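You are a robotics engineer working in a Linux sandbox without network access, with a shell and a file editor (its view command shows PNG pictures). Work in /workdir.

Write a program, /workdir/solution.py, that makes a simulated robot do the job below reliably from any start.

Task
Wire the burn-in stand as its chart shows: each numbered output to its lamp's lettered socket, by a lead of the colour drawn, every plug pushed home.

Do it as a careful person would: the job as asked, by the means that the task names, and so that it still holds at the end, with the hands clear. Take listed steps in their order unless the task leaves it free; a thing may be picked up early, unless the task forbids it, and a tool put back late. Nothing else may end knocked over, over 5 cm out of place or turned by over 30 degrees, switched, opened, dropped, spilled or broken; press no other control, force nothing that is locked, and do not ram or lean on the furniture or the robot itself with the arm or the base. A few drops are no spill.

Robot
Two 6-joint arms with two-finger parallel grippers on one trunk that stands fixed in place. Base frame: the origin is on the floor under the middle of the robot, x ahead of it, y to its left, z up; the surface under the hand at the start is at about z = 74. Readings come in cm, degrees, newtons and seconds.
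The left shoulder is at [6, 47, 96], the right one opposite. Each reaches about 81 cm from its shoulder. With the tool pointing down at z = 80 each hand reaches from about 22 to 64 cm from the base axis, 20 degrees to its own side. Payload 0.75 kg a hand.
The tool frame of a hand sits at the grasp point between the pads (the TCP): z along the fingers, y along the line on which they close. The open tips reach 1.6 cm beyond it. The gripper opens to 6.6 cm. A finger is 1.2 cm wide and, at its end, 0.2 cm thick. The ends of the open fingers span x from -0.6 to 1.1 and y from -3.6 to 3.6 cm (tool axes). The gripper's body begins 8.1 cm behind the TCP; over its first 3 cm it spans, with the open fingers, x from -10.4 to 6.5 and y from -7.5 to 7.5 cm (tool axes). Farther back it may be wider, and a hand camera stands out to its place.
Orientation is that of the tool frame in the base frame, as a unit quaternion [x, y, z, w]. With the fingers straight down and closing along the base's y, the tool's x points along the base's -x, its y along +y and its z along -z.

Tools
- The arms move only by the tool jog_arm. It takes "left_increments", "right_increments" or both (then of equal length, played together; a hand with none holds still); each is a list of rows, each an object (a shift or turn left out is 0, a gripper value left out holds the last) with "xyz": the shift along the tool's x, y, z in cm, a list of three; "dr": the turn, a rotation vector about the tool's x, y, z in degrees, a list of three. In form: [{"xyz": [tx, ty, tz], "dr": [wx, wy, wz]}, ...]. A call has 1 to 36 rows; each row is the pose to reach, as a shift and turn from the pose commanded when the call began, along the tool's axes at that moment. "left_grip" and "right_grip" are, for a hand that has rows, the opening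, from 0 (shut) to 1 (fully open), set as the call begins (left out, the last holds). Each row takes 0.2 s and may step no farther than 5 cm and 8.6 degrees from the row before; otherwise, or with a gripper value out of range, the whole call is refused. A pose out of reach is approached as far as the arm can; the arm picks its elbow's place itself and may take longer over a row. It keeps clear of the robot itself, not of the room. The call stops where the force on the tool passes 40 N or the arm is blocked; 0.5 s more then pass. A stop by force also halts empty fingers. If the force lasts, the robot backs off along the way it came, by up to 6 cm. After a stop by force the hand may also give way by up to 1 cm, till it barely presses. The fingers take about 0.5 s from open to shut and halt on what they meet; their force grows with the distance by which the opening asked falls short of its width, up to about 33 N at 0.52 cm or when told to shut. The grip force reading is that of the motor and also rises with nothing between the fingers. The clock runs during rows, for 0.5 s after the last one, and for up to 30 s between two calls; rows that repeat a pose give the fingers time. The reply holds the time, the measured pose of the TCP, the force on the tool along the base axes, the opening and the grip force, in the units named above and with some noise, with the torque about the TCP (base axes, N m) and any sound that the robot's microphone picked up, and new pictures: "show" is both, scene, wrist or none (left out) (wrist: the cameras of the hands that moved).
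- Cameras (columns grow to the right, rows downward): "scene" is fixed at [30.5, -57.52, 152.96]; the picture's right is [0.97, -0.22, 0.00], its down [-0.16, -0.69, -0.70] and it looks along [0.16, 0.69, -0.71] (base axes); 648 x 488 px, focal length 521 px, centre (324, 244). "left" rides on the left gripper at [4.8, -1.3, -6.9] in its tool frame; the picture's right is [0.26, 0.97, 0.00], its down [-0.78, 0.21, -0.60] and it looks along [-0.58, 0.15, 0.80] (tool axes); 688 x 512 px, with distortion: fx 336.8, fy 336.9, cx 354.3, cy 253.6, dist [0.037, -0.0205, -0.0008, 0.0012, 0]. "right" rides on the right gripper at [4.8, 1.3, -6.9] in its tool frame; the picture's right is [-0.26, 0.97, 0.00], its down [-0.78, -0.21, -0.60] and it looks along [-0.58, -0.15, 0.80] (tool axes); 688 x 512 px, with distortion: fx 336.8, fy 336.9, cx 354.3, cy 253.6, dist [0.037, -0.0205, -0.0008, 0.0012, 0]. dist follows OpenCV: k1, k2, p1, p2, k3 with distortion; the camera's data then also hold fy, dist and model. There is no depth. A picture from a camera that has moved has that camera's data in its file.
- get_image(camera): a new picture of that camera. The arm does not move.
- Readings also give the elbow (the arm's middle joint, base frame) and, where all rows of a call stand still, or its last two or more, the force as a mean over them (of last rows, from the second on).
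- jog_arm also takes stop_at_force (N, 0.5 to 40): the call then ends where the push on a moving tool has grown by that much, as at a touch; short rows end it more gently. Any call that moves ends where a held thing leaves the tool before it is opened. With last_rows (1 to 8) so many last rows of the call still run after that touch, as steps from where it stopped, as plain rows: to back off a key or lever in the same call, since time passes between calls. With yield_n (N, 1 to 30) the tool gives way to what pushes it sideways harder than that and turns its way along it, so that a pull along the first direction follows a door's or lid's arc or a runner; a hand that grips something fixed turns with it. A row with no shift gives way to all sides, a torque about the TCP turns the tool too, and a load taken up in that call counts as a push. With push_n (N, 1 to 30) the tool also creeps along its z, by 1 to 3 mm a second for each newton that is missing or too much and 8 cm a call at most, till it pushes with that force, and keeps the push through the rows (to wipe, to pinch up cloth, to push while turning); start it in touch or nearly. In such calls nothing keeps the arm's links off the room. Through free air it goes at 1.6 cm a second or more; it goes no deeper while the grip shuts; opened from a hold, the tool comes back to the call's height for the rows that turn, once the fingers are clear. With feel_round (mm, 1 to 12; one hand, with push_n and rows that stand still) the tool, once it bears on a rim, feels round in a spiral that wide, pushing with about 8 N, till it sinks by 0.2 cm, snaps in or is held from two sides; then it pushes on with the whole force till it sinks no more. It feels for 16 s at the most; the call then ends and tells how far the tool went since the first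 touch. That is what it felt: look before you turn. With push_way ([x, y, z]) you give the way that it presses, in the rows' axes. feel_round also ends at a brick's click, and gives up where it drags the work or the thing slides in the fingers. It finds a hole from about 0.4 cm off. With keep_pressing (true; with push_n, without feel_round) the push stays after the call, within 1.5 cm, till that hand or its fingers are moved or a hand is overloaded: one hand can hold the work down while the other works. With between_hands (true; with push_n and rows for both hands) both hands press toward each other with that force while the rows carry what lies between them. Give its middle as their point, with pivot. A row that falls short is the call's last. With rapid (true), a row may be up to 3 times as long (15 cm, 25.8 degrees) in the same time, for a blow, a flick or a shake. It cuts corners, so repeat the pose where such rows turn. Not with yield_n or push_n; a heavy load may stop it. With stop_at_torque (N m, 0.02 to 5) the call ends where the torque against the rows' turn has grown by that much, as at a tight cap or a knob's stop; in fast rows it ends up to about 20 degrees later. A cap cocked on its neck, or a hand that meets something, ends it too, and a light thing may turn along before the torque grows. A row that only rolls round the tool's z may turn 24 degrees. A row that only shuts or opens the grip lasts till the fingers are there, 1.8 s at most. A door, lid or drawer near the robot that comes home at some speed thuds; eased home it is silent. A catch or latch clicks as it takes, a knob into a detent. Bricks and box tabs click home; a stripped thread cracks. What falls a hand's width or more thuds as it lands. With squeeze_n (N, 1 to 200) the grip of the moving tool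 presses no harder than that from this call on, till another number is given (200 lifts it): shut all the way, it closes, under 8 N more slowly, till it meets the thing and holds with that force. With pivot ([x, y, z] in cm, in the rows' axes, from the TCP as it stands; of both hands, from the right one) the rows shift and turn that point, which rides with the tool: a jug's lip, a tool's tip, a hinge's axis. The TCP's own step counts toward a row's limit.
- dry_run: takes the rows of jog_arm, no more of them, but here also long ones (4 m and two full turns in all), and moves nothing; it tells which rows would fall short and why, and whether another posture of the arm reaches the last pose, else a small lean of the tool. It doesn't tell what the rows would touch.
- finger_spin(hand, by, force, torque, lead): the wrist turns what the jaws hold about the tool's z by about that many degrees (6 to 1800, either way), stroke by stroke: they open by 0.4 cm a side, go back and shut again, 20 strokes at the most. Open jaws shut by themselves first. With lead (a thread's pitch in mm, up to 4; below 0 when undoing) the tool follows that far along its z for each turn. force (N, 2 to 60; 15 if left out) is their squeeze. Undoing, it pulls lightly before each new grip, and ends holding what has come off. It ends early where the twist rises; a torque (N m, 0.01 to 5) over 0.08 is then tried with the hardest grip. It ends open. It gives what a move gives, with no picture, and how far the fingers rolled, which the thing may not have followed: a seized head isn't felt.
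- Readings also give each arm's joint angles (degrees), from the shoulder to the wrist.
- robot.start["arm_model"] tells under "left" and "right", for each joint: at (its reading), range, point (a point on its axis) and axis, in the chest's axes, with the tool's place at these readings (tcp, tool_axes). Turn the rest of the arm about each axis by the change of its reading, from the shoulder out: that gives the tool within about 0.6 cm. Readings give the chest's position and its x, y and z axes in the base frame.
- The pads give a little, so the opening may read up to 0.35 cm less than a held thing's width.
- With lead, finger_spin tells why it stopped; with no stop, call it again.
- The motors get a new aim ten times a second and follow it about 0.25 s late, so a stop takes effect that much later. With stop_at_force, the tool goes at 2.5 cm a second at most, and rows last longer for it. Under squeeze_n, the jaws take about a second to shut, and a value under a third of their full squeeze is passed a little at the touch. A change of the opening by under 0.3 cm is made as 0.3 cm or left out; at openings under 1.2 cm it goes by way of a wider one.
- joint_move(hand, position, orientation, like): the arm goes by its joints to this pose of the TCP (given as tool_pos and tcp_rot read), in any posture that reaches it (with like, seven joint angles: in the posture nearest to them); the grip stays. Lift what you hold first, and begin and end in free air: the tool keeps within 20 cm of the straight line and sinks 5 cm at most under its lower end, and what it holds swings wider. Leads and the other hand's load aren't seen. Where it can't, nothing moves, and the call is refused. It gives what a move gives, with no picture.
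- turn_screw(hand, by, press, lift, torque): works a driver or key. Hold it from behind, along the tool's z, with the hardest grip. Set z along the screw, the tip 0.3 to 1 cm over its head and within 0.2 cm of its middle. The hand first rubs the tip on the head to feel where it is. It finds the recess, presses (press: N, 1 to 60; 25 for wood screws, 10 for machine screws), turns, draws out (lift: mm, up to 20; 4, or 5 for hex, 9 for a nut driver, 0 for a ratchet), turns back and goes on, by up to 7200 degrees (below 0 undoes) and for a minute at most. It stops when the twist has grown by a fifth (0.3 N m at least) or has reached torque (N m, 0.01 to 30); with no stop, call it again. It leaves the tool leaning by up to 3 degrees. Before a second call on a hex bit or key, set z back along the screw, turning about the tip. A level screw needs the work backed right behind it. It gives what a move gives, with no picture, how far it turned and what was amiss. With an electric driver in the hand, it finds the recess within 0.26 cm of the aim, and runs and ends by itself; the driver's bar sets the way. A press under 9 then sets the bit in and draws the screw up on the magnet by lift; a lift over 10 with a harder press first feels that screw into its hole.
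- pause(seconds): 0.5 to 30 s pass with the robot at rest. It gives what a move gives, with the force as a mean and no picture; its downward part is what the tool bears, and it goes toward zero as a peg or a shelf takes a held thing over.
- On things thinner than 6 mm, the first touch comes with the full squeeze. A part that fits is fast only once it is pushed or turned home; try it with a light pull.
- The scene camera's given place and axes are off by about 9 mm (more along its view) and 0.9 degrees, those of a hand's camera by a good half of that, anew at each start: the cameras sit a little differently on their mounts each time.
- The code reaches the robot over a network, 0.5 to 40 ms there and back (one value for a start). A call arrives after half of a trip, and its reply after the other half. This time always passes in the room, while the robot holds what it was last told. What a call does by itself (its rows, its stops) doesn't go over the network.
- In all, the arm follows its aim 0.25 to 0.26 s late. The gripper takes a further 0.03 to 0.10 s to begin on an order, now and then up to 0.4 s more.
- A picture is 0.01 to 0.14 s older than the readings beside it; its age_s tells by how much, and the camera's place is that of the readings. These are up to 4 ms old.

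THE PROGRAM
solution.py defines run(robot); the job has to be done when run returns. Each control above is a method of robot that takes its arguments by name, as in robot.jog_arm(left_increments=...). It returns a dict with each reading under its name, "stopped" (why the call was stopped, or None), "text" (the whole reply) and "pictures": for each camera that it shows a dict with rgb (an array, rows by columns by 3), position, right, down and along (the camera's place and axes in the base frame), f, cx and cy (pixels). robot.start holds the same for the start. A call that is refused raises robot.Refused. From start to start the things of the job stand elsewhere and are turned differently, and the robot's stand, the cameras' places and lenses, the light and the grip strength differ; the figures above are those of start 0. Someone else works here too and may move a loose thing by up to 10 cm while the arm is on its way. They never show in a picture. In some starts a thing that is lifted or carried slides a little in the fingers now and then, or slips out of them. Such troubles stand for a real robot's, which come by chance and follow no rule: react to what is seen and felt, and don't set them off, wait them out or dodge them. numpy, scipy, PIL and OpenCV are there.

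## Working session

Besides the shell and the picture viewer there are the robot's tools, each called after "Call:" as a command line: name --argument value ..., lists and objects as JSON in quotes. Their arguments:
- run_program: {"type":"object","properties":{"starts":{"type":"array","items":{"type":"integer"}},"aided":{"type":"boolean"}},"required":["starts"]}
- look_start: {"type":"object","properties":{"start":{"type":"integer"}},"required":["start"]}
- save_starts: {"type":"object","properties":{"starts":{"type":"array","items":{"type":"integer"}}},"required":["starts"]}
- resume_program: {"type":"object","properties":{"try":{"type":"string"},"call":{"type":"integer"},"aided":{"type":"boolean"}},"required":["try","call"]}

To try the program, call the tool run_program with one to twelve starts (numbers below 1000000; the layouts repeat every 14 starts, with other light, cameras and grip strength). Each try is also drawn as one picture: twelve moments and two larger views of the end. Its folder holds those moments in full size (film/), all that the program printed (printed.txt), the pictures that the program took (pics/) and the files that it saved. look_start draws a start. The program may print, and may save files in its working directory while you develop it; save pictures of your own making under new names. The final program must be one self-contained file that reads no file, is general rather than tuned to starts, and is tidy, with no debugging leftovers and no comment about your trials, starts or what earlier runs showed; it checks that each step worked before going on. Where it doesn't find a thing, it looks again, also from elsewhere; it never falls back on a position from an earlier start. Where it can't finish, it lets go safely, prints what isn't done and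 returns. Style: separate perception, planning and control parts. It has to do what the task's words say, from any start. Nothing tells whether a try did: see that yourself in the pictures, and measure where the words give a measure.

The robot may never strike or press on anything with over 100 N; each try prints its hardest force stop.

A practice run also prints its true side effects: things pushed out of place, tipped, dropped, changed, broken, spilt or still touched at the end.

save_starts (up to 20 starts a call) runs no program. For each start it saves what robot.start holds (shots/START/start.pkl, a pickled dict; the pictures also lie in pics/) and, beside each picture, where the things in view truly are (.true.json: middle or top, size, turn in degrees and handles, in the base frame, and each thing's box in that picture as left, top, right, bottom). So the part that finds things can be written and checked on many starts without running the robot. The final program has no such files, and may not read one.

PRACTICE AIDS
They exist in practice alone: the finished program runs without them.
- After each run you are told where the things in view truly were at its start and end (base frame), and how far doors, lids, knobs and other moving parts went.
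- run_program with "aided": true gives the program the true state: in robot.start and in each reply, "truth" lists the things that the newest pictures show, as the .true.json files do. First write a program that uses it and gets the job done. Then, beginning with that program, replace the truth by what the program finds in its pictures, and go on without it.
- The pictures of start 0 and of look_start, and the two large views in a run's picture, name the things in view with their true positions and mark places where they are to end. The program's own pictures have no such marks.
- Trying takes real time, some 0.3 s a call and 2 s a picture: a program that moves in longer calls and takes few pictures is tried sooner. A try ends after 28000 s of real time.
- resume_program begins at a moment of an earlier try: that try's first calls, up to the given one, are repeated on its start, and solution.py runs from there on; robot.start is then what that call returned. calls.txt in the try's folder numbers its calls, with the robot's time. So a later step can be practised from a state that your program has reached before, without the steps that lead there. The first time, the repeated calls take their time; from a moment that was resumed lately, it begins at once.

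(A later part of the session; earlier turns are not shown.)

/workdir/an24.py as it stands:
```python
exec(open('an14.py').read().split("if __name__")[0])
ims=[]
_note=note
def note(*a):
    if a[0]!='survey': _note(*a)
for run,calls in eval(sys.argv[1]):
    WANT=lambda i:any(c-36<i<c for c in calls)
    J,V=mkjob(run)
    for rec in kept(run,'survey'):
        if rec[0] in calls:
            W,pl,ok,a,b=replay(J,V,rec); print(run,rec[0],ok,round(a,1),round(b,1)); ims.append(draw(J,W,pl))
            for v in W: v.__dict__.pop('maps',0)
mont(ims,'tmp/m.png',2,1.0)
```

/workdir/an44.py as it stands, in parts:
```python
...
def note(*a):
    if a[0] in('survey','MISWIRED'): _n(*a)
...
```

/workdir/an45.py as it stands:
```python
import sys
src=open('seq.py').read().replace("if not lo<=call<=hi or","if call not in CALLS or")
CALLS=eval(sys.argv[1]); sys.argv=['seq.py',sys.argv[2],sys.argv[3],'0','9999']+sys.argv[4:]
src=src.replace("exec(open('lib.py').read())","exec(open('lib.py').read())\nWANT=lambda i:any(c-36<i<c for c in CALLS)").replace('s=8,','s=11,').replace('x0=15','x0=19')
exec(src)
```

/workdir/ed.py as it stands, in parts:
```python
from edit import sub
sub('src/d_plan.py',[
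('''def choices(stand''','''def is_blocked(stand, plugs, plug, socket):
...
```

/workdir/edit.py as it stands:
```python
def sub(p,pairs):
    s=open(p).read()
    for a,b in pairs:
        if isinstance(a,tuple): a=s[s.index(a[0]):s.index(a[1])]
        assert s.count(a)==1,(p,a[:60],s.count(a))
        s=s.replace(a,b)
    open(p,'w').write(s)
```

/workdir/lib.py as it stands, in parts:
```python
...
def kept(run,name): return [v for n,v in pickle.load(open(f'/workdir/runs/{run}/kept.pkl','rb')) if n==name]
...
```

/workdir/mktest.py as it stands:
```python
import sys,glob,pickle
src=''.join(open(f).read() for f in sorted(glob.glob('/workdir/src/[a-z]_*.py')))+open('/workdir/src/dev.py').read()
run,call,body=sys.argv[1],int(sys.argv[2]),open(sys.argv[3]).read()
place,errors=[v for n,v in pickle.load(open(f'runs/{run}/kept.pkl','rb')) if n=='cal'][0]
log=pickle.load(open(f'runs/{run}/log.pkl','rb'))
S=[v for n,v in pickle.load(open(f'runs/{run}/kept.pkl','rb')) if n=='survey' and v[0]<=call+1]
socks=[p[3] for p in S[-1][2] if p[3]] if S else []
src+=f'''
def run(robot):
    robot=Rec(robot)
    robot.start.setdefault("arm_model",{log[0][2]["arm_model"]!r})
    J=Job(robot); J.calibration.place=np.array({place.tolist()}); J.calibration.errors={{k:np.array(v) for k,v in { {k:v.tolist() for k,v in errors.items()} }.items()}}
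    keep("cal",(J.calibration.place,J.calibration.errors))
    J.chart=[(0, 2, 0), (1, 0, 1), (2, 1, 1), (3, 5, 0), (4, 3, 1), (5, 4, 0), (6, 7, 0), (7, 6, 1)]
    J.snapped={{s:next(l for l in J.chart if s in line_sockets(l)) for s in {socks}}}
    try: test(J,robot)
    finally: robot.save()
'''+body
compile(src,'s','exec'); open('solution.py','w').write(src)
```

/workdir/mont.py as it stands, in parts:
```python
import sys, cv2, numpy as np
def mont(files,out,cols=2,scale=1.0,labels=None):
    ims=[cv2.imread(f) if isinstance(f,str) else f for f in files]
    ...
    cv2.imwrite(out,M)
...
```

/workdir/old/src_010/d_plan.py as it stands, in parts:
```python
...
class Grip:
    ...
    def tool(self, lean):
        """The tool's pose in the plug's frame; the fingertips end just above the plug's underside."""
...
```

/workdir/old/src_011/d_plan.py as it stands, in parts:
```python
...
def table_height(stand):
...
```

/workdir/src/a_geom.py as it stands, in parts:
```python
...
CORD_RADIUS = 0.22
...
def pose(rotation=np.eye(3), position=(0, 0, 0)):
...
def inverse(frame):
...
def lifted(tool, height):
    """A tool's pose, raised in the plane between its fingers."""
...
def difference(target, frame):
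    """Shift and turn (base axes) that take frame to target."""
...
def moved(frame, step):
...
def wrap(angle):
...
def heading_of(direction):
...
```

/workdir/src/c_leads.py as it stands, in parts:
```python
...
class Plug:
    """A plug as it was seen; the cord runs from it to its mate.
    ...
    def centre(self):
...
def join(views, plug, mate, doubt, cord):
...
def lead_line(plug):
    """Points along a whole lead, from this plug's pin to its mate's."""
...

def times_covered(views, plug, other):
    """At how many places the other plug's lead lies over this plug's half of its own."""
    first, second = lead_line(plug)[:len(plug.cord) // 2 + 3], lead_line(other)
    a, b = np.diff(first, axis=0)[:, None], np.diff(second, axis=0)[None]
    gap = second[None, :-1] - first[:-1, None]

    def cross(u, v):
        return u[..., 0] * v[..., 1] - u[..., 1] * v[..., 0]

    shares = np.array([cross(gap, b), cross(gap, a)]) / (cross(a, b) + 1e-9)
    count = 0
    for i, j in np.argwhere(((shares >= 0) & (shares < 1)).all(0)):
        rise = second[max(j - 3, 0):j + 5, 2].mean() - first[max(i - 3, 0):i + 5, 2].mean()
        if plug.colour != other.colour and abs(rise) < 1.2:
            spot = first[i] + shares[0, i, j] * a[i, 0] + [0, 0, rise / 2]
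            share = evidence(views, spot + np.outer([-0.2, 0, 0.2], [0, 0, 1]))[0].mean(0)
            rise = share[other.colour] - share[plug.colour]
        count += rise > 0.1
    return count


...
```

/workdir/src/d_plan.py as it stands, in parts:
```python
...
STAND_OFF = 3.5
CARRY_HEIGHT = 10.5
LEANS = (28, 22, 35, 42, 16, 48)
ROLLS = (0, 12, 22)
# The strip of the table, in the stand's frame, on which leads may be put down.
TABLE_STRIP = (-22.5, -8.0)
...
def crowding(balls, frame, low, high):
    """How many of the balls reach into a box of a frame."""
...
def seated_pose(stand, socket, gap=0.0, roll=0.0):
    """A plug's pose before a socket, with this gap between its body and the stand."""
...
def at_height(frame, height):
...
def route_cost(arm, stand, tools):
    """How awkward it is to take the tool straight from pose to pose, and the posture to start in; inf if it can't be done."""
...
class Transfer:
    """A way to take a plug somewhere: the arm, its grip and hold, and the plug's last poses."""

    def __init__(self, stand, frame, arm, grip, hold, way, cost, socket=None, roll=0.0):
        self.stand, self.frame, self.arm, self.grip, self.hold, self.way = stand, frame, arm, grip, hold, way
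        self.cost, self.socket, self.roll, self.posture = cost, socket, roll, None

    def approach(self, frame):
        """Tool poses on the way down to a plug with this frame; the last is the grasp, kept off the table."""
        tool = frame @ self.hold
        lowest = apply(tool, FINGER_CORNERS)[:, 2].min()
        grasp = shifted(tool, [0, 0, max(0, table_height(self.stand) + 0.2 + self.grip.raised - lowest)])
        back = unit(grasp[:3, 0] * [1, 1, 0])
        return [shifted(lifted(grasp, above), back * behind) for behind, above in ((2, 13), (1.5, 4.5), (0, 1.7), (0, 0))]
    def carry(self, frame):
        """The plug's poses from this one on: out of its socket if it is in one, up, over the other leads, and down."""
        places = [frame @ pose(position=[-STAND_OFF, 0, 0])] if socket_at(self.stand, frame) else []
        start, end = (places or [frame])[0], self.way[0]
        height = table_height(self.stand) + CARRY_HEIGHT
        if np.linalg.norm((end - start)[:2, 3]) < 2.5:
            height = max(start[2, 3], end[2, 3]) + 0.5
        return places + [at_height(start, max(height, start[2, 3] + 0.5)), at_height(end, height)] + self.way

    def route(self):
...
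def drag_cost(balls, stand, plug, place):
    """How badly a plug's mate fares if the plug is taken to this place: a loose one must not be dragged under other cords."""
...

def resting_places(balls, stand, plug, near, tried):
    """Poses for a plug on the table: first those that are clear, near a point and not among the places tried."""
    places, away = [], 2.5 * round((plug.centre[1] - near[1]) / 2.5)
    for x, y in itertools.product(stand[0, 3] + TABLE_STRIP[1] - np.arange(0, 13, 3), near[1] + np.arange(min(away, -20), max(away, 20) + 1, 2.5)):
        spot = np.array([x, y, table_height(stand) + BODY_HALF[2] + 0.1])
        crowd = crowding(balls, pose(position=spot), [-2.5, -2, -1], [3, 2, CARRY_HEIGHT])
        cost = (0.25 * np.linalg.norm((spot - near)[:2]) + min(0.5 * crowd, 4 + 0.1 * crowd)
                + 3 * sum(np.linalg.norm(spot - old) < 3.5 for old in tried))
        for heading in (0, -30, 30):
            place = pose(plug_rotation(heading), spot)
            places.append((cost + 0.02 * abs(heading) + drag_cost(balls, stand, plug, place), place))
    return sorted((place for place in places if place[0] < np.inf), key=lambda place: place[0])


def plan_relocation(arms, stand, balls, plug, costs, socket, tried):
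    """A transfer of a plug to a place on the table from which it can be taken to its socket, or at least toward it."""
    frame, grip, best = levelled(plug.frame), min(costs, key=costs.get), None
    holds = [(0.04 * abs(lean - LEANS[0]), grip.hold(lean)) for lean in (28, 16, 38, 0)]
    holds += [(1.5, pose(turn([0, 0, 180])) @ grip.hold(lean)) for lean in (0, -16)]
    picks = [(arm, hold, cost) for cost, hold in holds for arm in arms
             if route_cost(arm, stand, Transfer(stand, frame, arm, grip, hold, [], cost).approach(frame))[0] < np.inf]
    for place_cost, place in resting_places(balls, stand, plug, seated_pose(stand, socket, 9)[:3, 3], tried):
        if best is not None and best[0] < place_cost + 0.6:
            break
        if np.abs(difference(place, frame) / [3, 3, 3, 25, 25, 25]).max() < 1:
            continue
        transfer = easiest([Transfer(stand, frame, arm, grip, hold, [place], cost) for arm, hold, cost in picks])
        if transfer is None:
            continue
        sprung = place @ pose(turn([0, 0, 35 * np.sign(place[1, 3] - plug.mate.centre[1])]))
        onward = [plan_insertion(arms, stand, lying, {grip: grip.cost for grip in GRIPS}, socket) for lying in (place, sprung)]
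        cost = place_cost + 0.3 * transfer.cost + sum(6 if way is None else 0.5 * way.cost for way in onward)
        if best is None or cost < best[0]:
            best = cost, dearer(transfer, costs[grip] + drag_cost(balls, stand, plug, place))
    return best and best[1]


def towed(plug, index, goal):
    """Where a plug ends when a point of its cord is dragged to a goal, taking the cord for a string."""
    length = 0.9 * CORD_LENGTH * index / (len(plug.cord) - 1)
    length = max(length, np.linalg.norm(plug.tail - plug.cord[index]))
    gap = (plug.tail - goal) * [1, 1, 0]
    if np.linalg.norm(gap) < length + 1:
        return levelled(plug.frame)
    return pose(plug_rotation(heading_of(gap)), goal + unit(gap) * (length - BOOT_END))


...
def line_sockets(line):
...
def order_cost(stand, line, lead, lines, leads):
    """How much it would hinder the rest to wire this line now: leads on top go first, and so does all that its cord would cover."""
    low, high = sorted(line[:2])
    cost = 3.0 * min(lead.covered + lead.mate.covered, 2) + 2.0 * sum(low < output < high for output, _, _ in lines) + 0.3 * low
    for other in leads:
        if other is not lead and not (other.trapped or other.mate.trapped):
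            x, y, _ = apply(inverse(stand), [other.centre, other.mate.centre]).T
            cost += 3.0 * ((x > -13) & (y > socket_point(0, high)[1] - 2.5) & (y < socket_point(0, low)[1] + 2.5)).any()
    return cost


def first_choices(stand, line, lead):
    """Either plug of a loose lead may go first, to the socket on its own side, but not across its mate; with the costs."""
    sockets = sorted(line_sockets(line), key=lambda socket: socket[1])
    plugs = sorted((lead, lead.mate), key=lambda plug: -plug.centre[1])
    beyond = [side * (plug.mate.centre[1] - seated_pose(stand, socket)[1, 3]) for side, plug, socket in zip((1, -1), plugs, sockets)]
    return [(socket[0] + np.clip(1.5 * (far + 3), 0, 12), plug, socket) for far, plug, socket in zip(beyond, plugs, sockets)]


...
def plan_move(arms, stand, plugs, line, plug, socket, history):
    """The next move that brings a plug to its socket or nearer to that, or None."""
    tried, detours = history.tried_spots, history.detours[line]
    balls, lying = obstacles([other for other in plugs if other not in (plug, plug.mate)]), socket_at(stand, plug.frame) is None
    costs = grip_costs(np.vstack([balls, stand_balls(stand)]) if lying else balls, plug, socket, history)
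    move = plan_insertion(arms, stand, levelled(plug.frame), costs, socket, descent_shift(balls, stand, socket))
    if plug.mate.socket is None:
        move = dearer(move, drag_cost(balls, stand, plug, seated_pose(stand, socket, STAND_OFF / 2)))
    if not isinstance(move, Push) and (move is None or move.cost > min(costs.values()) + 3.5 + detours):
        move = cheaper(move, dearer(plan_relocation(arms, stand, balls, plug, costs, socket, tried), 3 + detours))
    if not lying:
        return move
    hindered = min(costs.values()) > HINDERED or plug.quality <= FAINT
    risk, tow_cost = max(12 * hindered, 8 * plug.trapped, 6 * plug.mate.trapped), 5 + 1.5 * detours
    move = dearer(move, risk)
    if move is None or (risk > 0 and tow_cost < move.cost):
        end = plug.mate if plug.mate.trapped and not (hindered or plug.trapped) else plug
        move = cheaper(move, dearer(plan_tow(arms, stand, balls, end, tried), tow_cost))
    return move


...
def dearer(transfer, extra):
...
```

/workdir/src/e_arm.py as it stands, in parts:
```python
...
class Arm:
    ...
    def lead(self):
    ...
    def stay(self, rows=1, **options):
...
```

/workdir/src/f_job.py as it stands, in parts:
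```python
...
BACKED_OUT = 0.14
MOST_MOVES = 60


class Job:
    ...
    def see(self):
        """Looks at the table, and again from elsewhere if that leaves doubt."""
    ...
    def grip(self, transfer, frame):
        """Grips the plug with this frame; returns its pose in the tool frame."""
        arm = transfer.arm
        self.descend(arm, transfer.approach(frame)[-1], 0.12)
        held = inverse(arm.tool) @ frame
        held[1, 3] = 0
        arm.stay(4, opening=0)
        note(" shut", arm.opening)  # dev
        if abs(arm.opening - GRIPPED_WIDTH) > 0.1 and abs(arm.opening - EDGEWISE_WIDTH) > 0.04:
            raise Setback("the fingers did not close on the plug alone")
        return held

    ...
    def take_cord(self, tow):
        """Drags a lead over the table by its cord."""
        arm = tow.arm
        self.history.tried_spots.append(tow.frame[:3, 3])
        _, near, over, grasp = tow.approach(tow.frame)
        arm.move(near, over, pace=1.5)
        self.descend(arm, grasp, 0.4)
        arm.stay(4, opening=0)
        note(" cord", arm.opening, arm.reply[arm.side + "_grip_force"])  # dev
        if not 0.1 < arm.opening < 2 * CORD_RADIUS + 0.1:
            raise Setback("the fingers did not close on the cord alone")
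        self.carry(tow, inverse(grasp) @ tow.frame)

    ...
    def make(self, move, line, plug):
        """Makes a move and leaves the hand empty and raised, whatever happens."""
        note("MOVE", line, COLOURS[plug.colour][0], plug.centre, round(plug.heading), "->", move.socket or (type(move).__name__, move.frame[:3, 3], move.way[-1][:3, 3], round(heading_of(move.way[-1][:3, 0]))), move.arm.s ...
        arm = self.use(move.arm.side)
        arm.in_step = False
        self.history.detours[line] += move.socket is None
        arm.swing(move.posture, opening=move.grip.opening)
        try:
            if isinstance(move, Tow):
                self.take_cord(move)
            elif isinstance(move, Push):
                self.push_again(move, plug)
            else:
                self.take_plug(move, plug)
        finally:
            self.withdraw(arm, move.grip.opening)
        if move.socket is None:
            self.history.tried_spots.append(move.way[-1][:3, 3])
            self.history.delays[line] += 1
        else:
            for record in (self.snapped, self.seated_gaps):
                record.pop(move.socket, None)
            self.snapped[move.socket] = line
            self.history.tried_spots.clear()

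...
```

View /workdir/tmp/m.png

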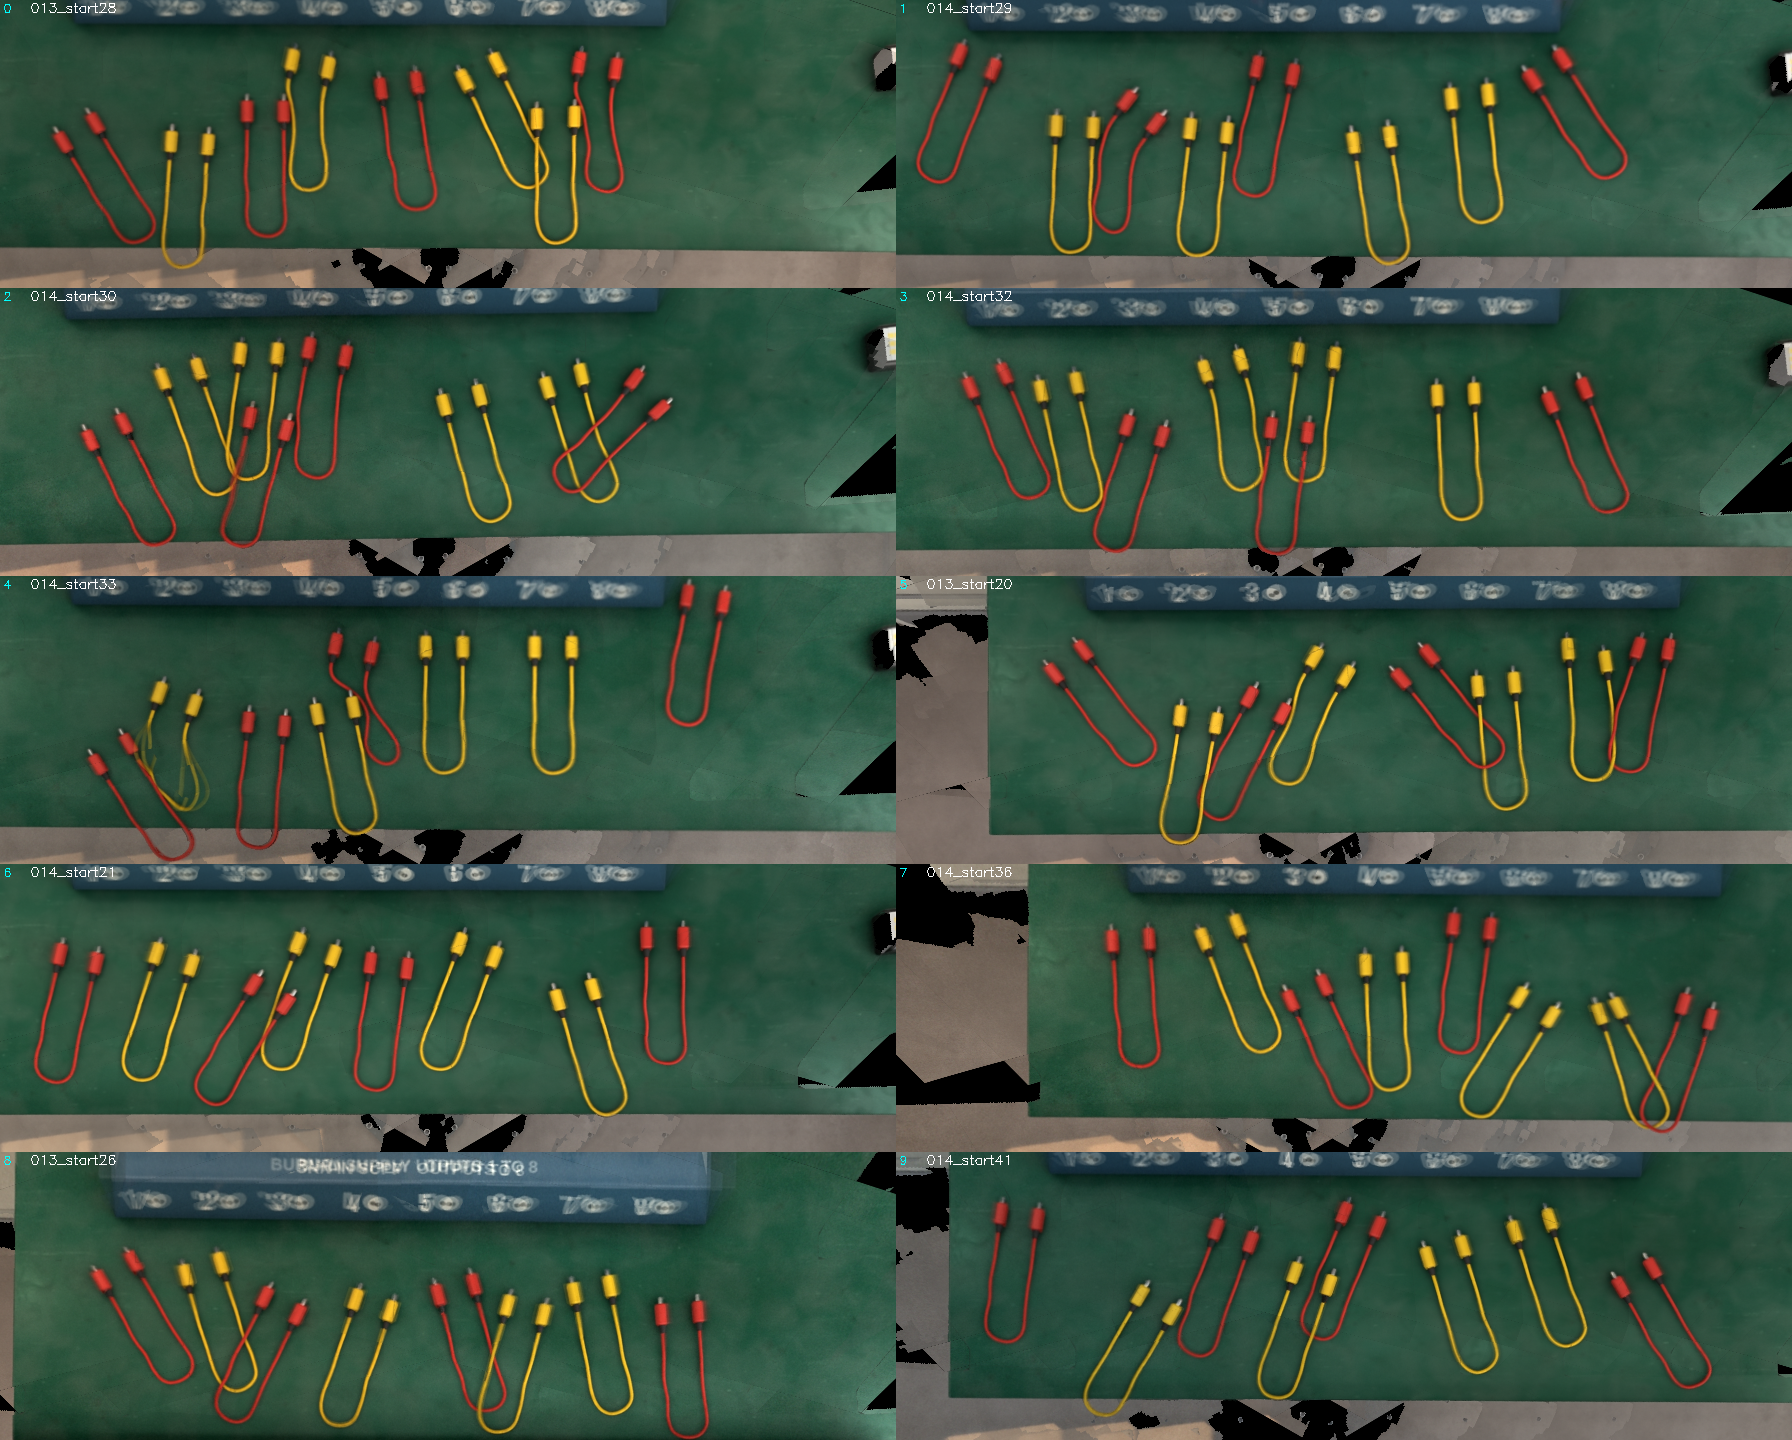

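```bash
cd /workdir && cat edit.py && python3 - <<'E'
from edit import sub
sub('src/d_plan.py',[
("CARRY_HEIGHT = 10.5\n","CARRY_HEIGHT = 10.5\n# A lead hangs free from a plug that is held this high, with its far plug so far behind the held one.\nHANGING_HEIGHT, HANGING_SETBACK = 37.0, 6.0\n"),
('''    """A way to take a plug somewhere: the arm, its grip and hold, and the plug's last poses."""
''','''    """A way to take a plug somewhere: the arm, its grip and hold, and the plug's last poses.

    With a landing, the whole lead is lifted and its far plug is set down on that spot first.
    """
'''),
("        self.cost, self.socket, self.roll, self.posture = cost, socket, roll, None\n","        self.cost, self.socket, self.roll, self.posture, self.landing = cost, socket, roll, None, None\n"),
('''        height = table_height(self.stand) + CARRY_HEIGHT
        if np.linalg''','''        height, top = table_height(self.stand) + np.array([CARRY_HEIGHT, HANGING_HEIGHT])
        if self.landing is not None:
            hanging = pose(end[:3, :3], self.landing + HANGING_SETBACK * end[:3, 0])
            return [at_height(start, top), at_height(hanging, top), at_height(end, height)] + self.way
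        if np.linalg'''),
('''def towed(plug, index, goal):''','''def hoisted(transfer, balls, far_socket):
    """Gives a transfer a landing in the clear, on the side of the far plug's socket; what lies on the lead slides off as it is lifted."""
    stand, end = transfer.stand, transfer.way[-1][:3, 3]
    options = []
    for before, aside in itertools.product((11, 14, 17), (-16, -13, -10, 10, 13, 16)):
        spot = np.array([stand[0, 3] - before, end[1] + aside, table_height(stand)])
        crowd = crowding(balls, pose(position=spot), [-3, -3.5, -1], [3, 3.5, CARRY_HEIGHT])
        options.append((min(0.3 * crowd, 3 + 0.05 * crowd), 0.1 * abs(spot[1] - seated_pose(stand, far_socket)[1, 3]), spot))
    for crowd, _, spot in sorted(options, key=lambda option: option[0] + option[1]):
        transfer.landing = spot
        if route_cost(transfer.arm, stand, transfer.route())[0] < np.inf:
            return dearer(transfer, 0.5 * crowd)
    transfer.landing = None
    return dearer(transfer, 6)


def towed(plug, index, goal):'''),
('''    hindered = min(costs.values())''','''    if move is not None and plug.mate.socket is None and plug.covered + plug.mate.covered:
        move = hoisted(move, balls, next(other for other in line_sockets(line) if other != socket))
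    hindered = min(costs.values())'''),
('''    cost = 3.0 * min(lead.covered + lead.mate.covered, 2) + 2.0 * sum(low < output < high for output, _, _ in lines) + 0.3 * low
    for other in leads:
        if other is not lead and not (other.trapped or other.mate.trapped):
''','''    cost = 3.0 * min(lead.covered + lead.mate.covered, 2) + 2.0 * sum(low < output < high for output, _, _ in lines) + 0.3 * low
    cost -= 4.0 * (lead.trapped or lead.mate.trapped)
    for other in leads:
        if other is not lead:
'''),
])
sub('src/f_job.py',[
('''        arm.stay(4, opening=0)
        note(" cord"''','''        arm.stay(4, opening=CORD_PINCH)
        note(" cord"'''),
("        if not 0.1 < arm.opening < 2 * CORD_RADIUS + 0.1:","        if not CORD_PINCH + 0.05 < arm.opening < 2 * CORD_RADIUS + 0.1:"),
("MOST_MOVES = 60\n","# The fingers are asked for this opening on a cord, so that they hold it lightly.\nCORD_PINCH = 0.22\nMOST_MOVES = 60\n"),
('''"down", (move.way[0]''','''"land", move.landing, "down", (move.way[0]'''),
])
E
cat > t2.py <<'E'
def test(J,robot):
    J.see()
    for ys,line,socket in (((7,11),(4,3,1),(0,4)),):
        plug=next(p for p in J.plugs if p.colour==1 and ys[0]<p.centre[1]<ys[1])
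        move=plan_move(J.arms.values(),J.stand,J.plugs,line,plug,socket,J.history)
        print(type(move).__name__,move.socket,move.landing,move.cost,move.arm.side)
        real=J.carry
        def carry(transfer,held,**o):
            arm=transfer.arm; places=transfer.carry(arm.tool@held)
            pl=[]
            a=arm.tool@held
            for k,p in enumerate(places):
                n=4 if k in (0,2) else 1
                for s in range(1,n+1):
                    q=moved(a,difference(p,a)*s/n)
                    arm.move(q@inverse(held),pace=1.5,stop_at_force=12,free=False,show='both')
                    print(k,s,(arm.tool@held)[:3,3],arm.force)
                a=p
        J.carry=carry
        J.make(move,line,plug)
        J.see()
E
python3 mktest.py 014_start17 37 t2.py; sed -n 22,26p runs/014_start17/calls.txt | cut -c1-150
```

```text
def sub(p,pairs):
    s=open(p).read()
    for a,b in pairs:
        if isinstance(a,tuple): a=s[s.index(a[0]):s.index(a[1])]
        assert s.count(a)==1,(p,a[:60],s.count(a))
        s=s.replace(a,b)
    open(p,'w').write(s)
22 50.2 s jog_arm
23 58.2 s jog_arm
24 60.8 s jog_arm
25 63.4 s jog_arm
26 65.8 s jog_arm
```

Call:
resume_program --try "014_start17" --call 22 --aided true

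```text
start 17: the program ran to its end; ended at 289 s after 80 calls; force stops 0; side effects: none; picture: runs/016_start17/film.png
truly, at the start (base frame, cm): red lead middle [33.3, 16.0, 74.4]; red plug middle [40.4, 22.3, 74.6], turned -63.0 degrees; red plug middle [42.6, 18.3, 74.6], turned -62.0 degrees; yellow lead middle [29.1, 33.6, 74.3]; yellow plug middle [38.3, 31.4, 74.6], turned -117.0 degrees; yellow plug middle [36.2, 27.3, 74.6], turned -117.0 degrees; yellow lead middle [30.5, -16.2, 74.5]; yellow plug middle [40.0, -15.9, 74.6], turned -104.0 degrees; yellow plug middle [38.8, -21.2, 74.8], turned -109.0 degrees; red lead middle [26.6, 42.1, 74.3]; red plug middle [36.2, 41.8, 74.6], turned -106.0 degrees; red plug middle [34.9, 37.4, 74.6], turned -106.0 degrees; yellow lead middle [33.1, 11.9, 74.4]; yellow plug middle [42.3, 13.7, 74.7], turned -94.0 degrees; yellow plug middle [42.3, 9.1, 74.6], turned -93.0 degrees; red lead middle [27.5, -0.9, 74.5]
truly, at the end (base frame, cm): red lead middle [36.2, 11.7, 75.6]; red plug middle [41.1, 20.3, 74.7], turned -121.0 degrees; red plug middle [43.0, 16.9, 74.6], turned -19.0 degrees; yellow lead middle [29.1, 33.6, 74.3]; yellow plug middle [38.3, 31.4, 74.6], turned -117.0 degrees; yellow plug middle [36.2, 27.3, 74.6], turned -117.0 degrees; yellow lead middle [30.5, -16.2, 74.5]; yellow plug middle [40.0, -15.9, 74.6], turned -104.0 degrees; yellow plug middle [38.8, -21.2, 74.8], turned -109.0 degrees; red lead middle [26.6, 42.1, 74.3]; red plug middle [36.2, 41.8, 74.6], turned -106.0 degrees; red plug middle [34.9, 37.4, 74.6], turned -106.0 degrees; yellow lead middle [37.5, 0.2, 75.2]; yellow plug middle [38.4, 9.0, 74.9], turned -43.0 degrees; yellow plug middle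 [49.2, 1.7, 77.0], turned -90.0 degrees; red lead middle [27.5, -0.9, 74.6]
Transfer (0, 4) [39.29 12.17 73.89] 0.75 left
0 1 [41.82  9.86 82.7 ] [-0.4  0.3 -2.9]
0 2 [41.94  9.75 91.77] [-0.1 -0.2 -2. ]
0 3 [ 42.01   9.7  100.73] [-0.1 -0.1 -2.2]
0 4 [ 41.99   9.67 110.55] [-2.8  3.2 -3.1]
1 1 [ 45.17  12.32 110.65] [-2.8  3.  -3.5]
2 1 [ 45.55   9.87 104.42] [0.6 0.3 1.4]
2 2 [45.66  7.36 97.71] [0.8 1.5 0.9]
2 3 [45.61  4.98 90.84] [-3.2  4.1  0.3]
2 4 [45.67  2.48 84.17] [-1.7  3.9  1.3]
3 1 [45.59  2.38 76.84] [-1.3  0.5  0.8]
4 1 [45.37  2.28 76.65] [-1.7  2.8  0. ]
```

```bash
cd /workdir && ls runs/016_start17/pics | grep scene; python3 - <<'E'
import cv2,glob,numpy as np
from mont import mont
fs=sorted(glob.glob('runs/016_start17/pics/*scene.png'),key=lambda f:int(f.split('/')[-1].split('_')[0]))
ims=[cv2.resize(cv2.imread(f)[0:300,150:520],None,fx=1.3,fy=1.3,interpolation=cv2.INTER_CUBIC) for f in fs[-11:]]
mont(ims,'tmp/m.png',4,1.0)
E
grep -E 'survey|MOVE' runs/016_start17/notes.txt | cut -c1-250
```

```text
070_scene.json
070_scene.png
071_scene.json
071_scene.png
072_scene.json
072_scene.png
073_scene.json
073_scene.png
074_scene.json
074_scene.png
075_scene.json
075_scene.png
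076_scene.json
076_scene.png
077_scene.json
077_scene.png
078_scene.json
078_scene.png
079_scene.json
079_scene.png
080_scene.json
080_scene.png
survey 19 14 seated 0 of 0 loose  r42 r38 y32 y28 r23 r19c y14c y9 r5 r2 y-6 y-10 y-16 y-21 r-27c r-30 [] [] t 95.4
MOVE (4, 3, 1) y [42.09  9.46 74.56] -2 -> (0, 4) left hold [  0. -28.   0.] roll 0 grip 0 cost 0.8 land [39.29 12.17 73.89] down [0. 0.] call 19
survey 66 14 seated 1 of 1 loose  r42 r38 y32 y28 r21 r17 y9 r2c?34 r-0V?34 y-6 y-10 y-16 y-21 r-27c r-30 [] [] t 226.9
survey 81 28 seated 1 of 1 loose  r42 r38 y32 y28 r21 r17 y9 r5c r2c y-6 y-10 y-16 y-21 r-27c r-30 [] [] t 288.9
```

View /workdir/tmp/m.png

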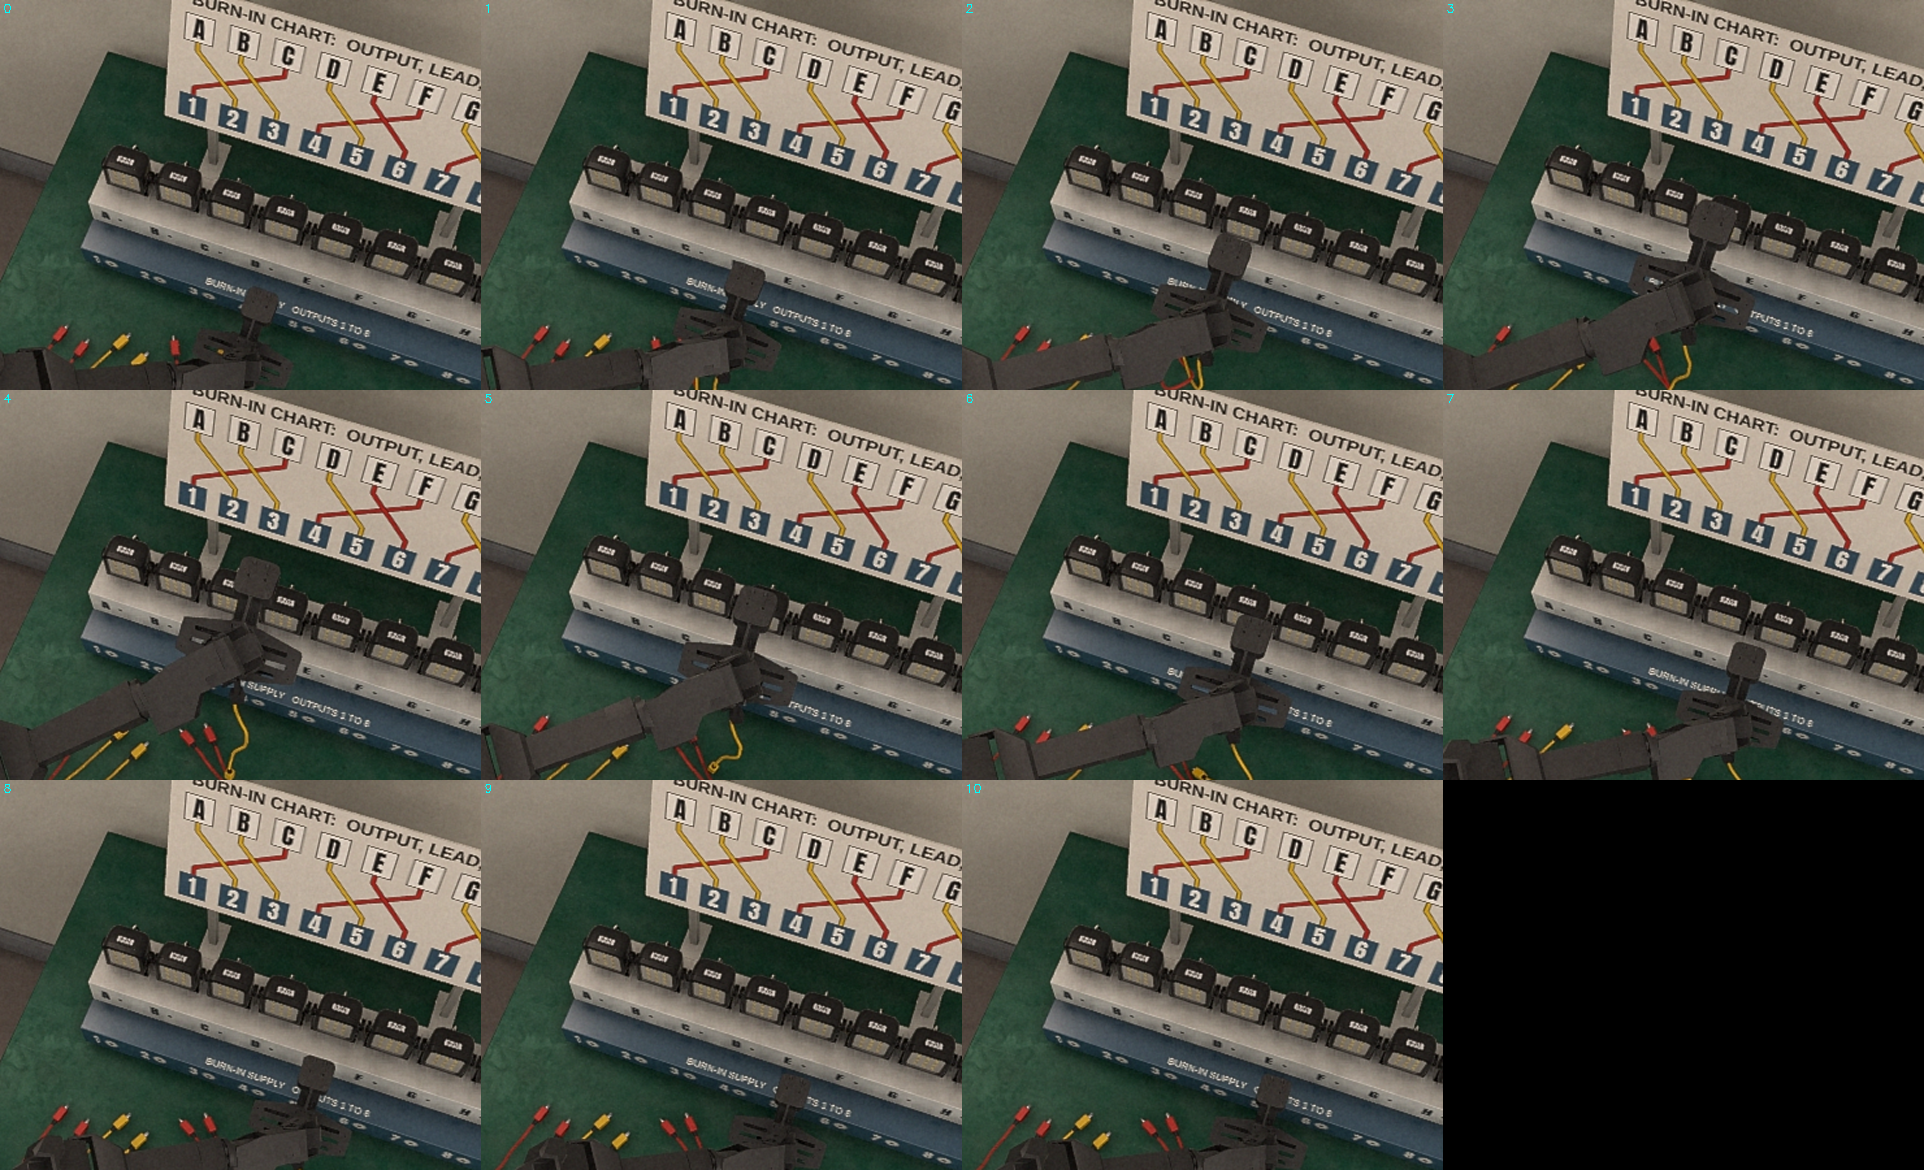

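```bash
cd /workdir && python3 - <<'E'
import cv2,glob,numpy as np
from mont import mont
fs=sorted(glob.glob('runs/016_start17/pics/*scene.png'),key=lambda f:int(f.split('/')[-1].split('_')[0]))
ims=[cv2.resize(cv2.imread(f)[200:420,200:480],None,fx=1.6,fy=1.6,interpolation=cv2.INTER_CUBIC) for f in fs[-11:]]
mont([ims[i] for i in (1,2,3,4,5,6,7,10)],'tmp/m.png',4,1.0)
E
cp tmp/m.png tmp/m1.png; python3 an45.py "(19,81)" 2 016_start17 -25 40
```

```text
(no output)
```

View /workdir/tmp/m1.png

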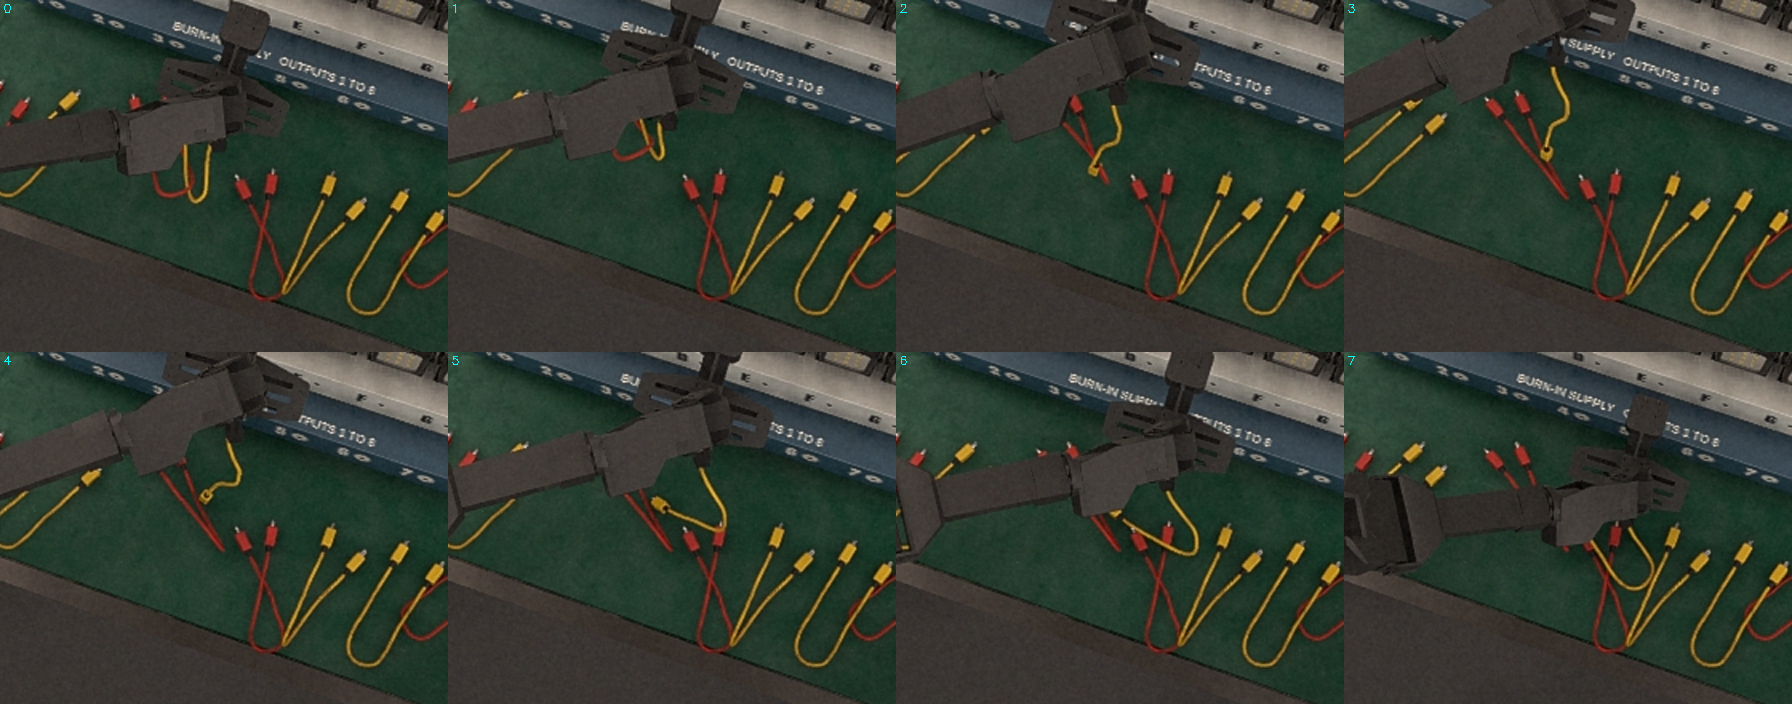

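View /workdir/tmp/m.png

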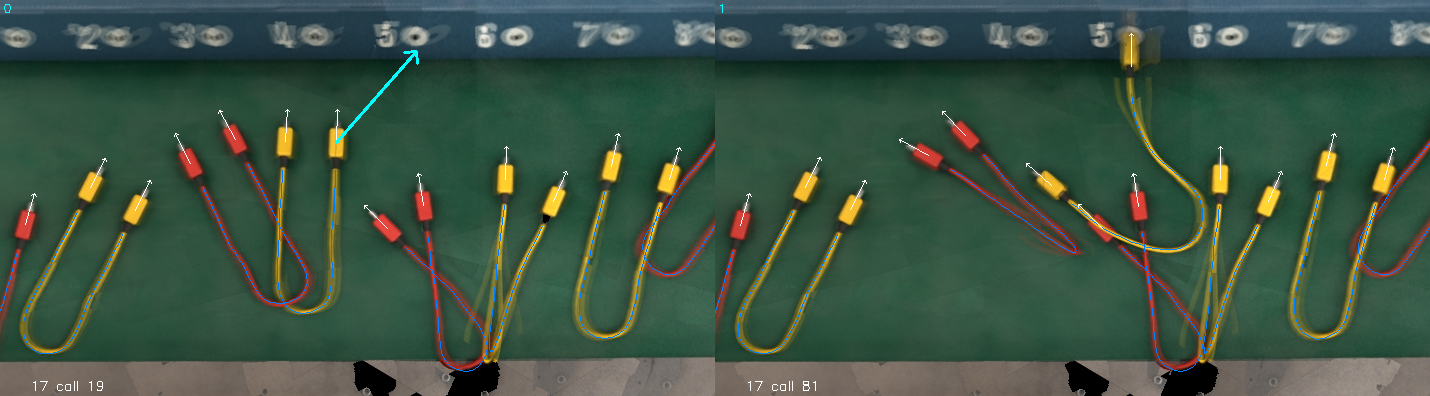

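```bash
cd /workdir && cat > an48.py <<'E'
exec(open('lib.py').read())
import re,os
for run in sorted(os.listdir('runs')):
    if run[:3] not in sys.argv[1].split(','): continue
    S={s[0]:s[2] for s in kept(run,'survey')}; L=open(f'runs/{run}/notes.txt').read().split('\n'); n=bad=0; out=[]
    for i,l in enumerate(L):
        m=re.match(r'MOVE \((\d), (\d), \d\) (\w) \[\s*([-\d.]+)\s+([-\d.]+)\s+([-\d.]+)\s*\] (-?\d+) -> \((\d), (\d)\).*call (\d+)',l)
        if not m: continue
        g=m.groups(); call=max(c for c in S if c<=int(g[9])); P=[Plug(*p[:2],socket=p[3]) for p in S[call]]
        for p,r in zip(P,S[call]): p.cord=r[4]; p.doubt=r[5]
        p=min(P,key=lambda p:np.linalg.norm(p.centre-np.array(g[3:6],float)))
        if p.cord is None or p.socket: continue
        p.mate=next(q for q in P if q is not p and q.cord is not None and np.allclose(q.cord[0],p.cord[-1]))
        side=1 if int(g[8])==min(int(g[0]),int(g[1])) else -1
        pts=lead_line(p)[::-1]; pts=np.vstack([pts[:2],pts[3:-3:2],pts[-2:]])
        tau=wrap(np.diff(heading_of(np.diff(pts,axis=0).T))).sum()
        need=-180*side-tau-p.mate.heading; n+=1
        res=[]
        for k in L[i+1:]:
            if k.startswith('survey'): break
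            if k.startswith('SETBACK'): res.append(k[8:30])
        if abs(need)>180: out.append(f"{g[9]}:L{g[0]}{g[1]}{'2nd' if p.mate.socket else '1st'} h{p.heading:.0f} need{need:.0f} d{p.doubt:.0f} {res or ''}")
    print(run,n,'; '.join(out))
E
python3 an48.py 013,014
```

```text
013_start15 16 
013_start17 22 129:L541st h9 need351 d5 ; 166:L542nd h102 need-462 d6 ; 1368:L542nd h2 need-362 d35 
013_start19 16 
013_start20 16 214:L021st h55 need-415 d5 
013_start21 46 1048:L021st h74 need-434 d4 ["the plug can't be push"]; 1078:L021st h-2 need-358 d4 ["the plug can't be push"]; 1108:L021st h10 need-370 d5 ["the plug can't be push"]; 1138:L021st h-18 need-342 d5 ["the plug can't be push"]; 1191:L021st h10 need-370 d7 ['the plug would not go ']; 1262:L021st h-20 need-340 d29 ["the plug can't be push"]; 1306:L021st h-21 need-339 d6 ['the plug would not go ']; 1373:L021st h-23 need383 d11 ["the plug can't be push"]; 1417:L021st h-23 need-337 d31 ["the plug can't be push"]; 1461:L021st h-23 need-337 d34 ["the plug can't be push"]; 1697:L021st h-36 need396 d11 ["the plug can't be push"]; 1761:L021st h-35 need395 d7 ['the plug would not go ']; 1814:L021st h-35 need395 d7 ["the plug can't be push"]; 1844:L021st h-34 need394 d8 ['the plug would not go ']; 1897:L021st h-33 need393 d7 ['the plug would not go ']; 1954:L021st h-31 need391 d7 ["the plug can't be push"]; 2018:L021st h-33 need393 d7 ["the plug can't be push"]; 2048:L021st h-34 need394 d7 ["the plug can't be push"]; 2078:L021st h-34 need394 d7 ["the plug can't be push"]; 2108:L021st h-34 need394 d7 ["the plug can't be push"]; 2138:L021st h-32 need392 d7 ["the plug can't be push"]; 2168:L021st h-33 need393 d7 ["the plug can't be push"]; 2198:L021st h-34 need394 d8 ["the plug can't be push"]; 2228:L021st h-33 need393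 d7 ["the plug can't be push"]; 2258:L021st h-32 need392 d7 ["the plug can't be push"]; 2288:L021st h-32 need392 d7 ["the plug can't be push"]; 2318:L021st h-33 need393 d8 ["the plug can't be push"]; 2348:L021st h-33 need393 d7 ["the plug can't be push"]; 2378:L021st h-32 need392 d8 ["the plug can't be push"]
013_start23 16 
013_start25 16 
013_start26 16 
013_start27 16 
013_start28 16 
014_start17 14 113:L541st h9 need351 d5 ; 149:L542nd h102 need-462 d5 
014_start21 33 1430:L352nd h38 need322 d15 ['the arm was stopped on']; 1648:L352nd h25 need335 d15 ['the fingers did not cl']
014_start29 16 
014_start30 20 
014_start32 16 
014_start33 16 
014_start36 16 870:L762nd h-85 need-275 d9 
014_start38 17 
014_start39 16 
014_start41 17 
```

```bash
cd /workdir && python3 - <<'E'
from edit import sub
sub('src/c_leads.py',[
('''def times_covered(views''','''def winding(plug):
    """How far a lead turns to the left on its way from its other pin to this plug's."""
    points = lead_line(plug)[::-1]
    steps = np.diff(np.vstack([points[:2], points[3:-3:2], points[-2:]]), axis=0)
    return wrap(np.diff(heading_of(steps.T))).sum()


def times_covered(views'''),
])
sub('src/d_plan.py',[
('''def resting_places(balls''','''def curl_cost(plug, heading, socket, far_socket):
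    """What it costs if turning a plug to this heading, and on to its socket, winds a curl into its cord."""
    needed = 180 * np.sign(socket[1] - far_socket[1]) - winding(plug) - plug.mate.heading
    return 4.0 * (abs(needed - wrap(heading - plug.heading)) > 180)


def resting_places(balls'''),
("        for heading in (0, -30, 30):","        for heading in (0, -30, 30, -75, 75):"),
("def plan_relocation(arms, stand, balls, plug, costs, socket, tried):","def plan_relocation(arms, stand, balls, plug, costs, socket, far_socket, tried):"),
('''        if np.abs(difference(place, frame) / [3, 3, 3, 25, 25, 25]).max() < 1:
            continue
''','''        curl = curl_cost(plug, heading_of(place[:3, 0]), socket, far_socket)
        if np.abs(difference(place, frame) / [3, 3, 3, 25, 25, 25]).max() < 1 or (best is not None and best[0] < place_cost + curl + 0.6):
            continue
'''),
("        cost = place_cost + 0.3 * transfer.cost","        cost = place_cost + curl + 0.3 * transfer.cost"),
("dearer(transfer, costs[grip] + drag_cost(","dearer(transfer, costs[grip] + curl + drag_cost("),
('''    """Either plug of a loose lead may go first, to the socket on its own side, but not across its mate; with the costs."""''',
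'''    """Either plug of a loose lead may go first, to the socket on its side of the cord's bend, but not across its mate; with the costs."""'''),
("key=lambda plug: -plug.centre[1])\n    beyond","key=lambda plug: winding(plug) + plug.mate.heading - plug.heading)\n    beyond"),
('''    tried, detours = history.tried_spots, history.detours[line]
''','''    tried, detours, far_socket = history.tried_spots, history.detours[line], line_sockets(line)[1 - socket[0]]
'''),
('''    if plug.mate.socket is None:
        move = dearer(move, drag''','''    move = dearer(move, lying * curl_cost(plug, 0, socket, far_socket))
    if plug.mate.socket is None:
        move = dearer(move, drag'''),
("plug, costs, socket, tried), 3 + detours))","plug, costs, socket, far_socket, tried), 3 + detours))"),
("next(other for other in line_sockets(line) if other != socket))","far_socket)"),
])
E
python3 an24.py "(('014_start17',(38,113)),('014_start21',(38,)),('014_start30',(38,)),('013_start20',(38,214)))" 2>&1 | cut -c1-150
```

```text
 option (1, 0, 1) [35.95 27.73 74.66] -27 (0, 1) cost 0.6 ('Transfer', (0, 1), np.float64(2.3))
 option (1, 0, 1) [38.04 31.83 74.63] -27 (1, 0) cost 1.0 ('Transfer', None, np.float64(4.1))
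014_start17 38 True 14.7 0.6
 option (0, 2, 0) [34.59 37.76 74.64] -16 (1, 2) cost 4.0 ('Transfer', None, np.float64(4.1))
 option (5, 4, 0) [34.3   4.83 74.76] 45 (0, 5) cost 4.2 ('Transfer', (0, 5), np.float64(0.0))
014_start17 113 True 13.8 0.5
 option (1, 0, 1) [41.22 28.11 74.68] -18 (0, 1) cost 0.0 ('Transfer', (0, 1), np.float64(1.1))
014_start21 38 True 14.3 0.2
 option (1, 0, 1) [42.47 31.67 74.64] 21 (1, 0) cost 4.0 ('Transfer', (1, 0), np.float64(0.0))
014_start30 38 True 14.3 0.2
 option (1, 0, 1) [35.59 12.02 74.53] -9 (0, 1) cost 0.2 ('Transfer', (0, 1), np.float64(0.6))
013_start20 38 True 12.2 0.1
 option (0, 2, 0) [40.84 32.54 74.62] 55 (1, 2) cost 4.0 ('Transfer', (1, 2), np.float64(0.0))
013_start20 214 True 10.3 0.1
```

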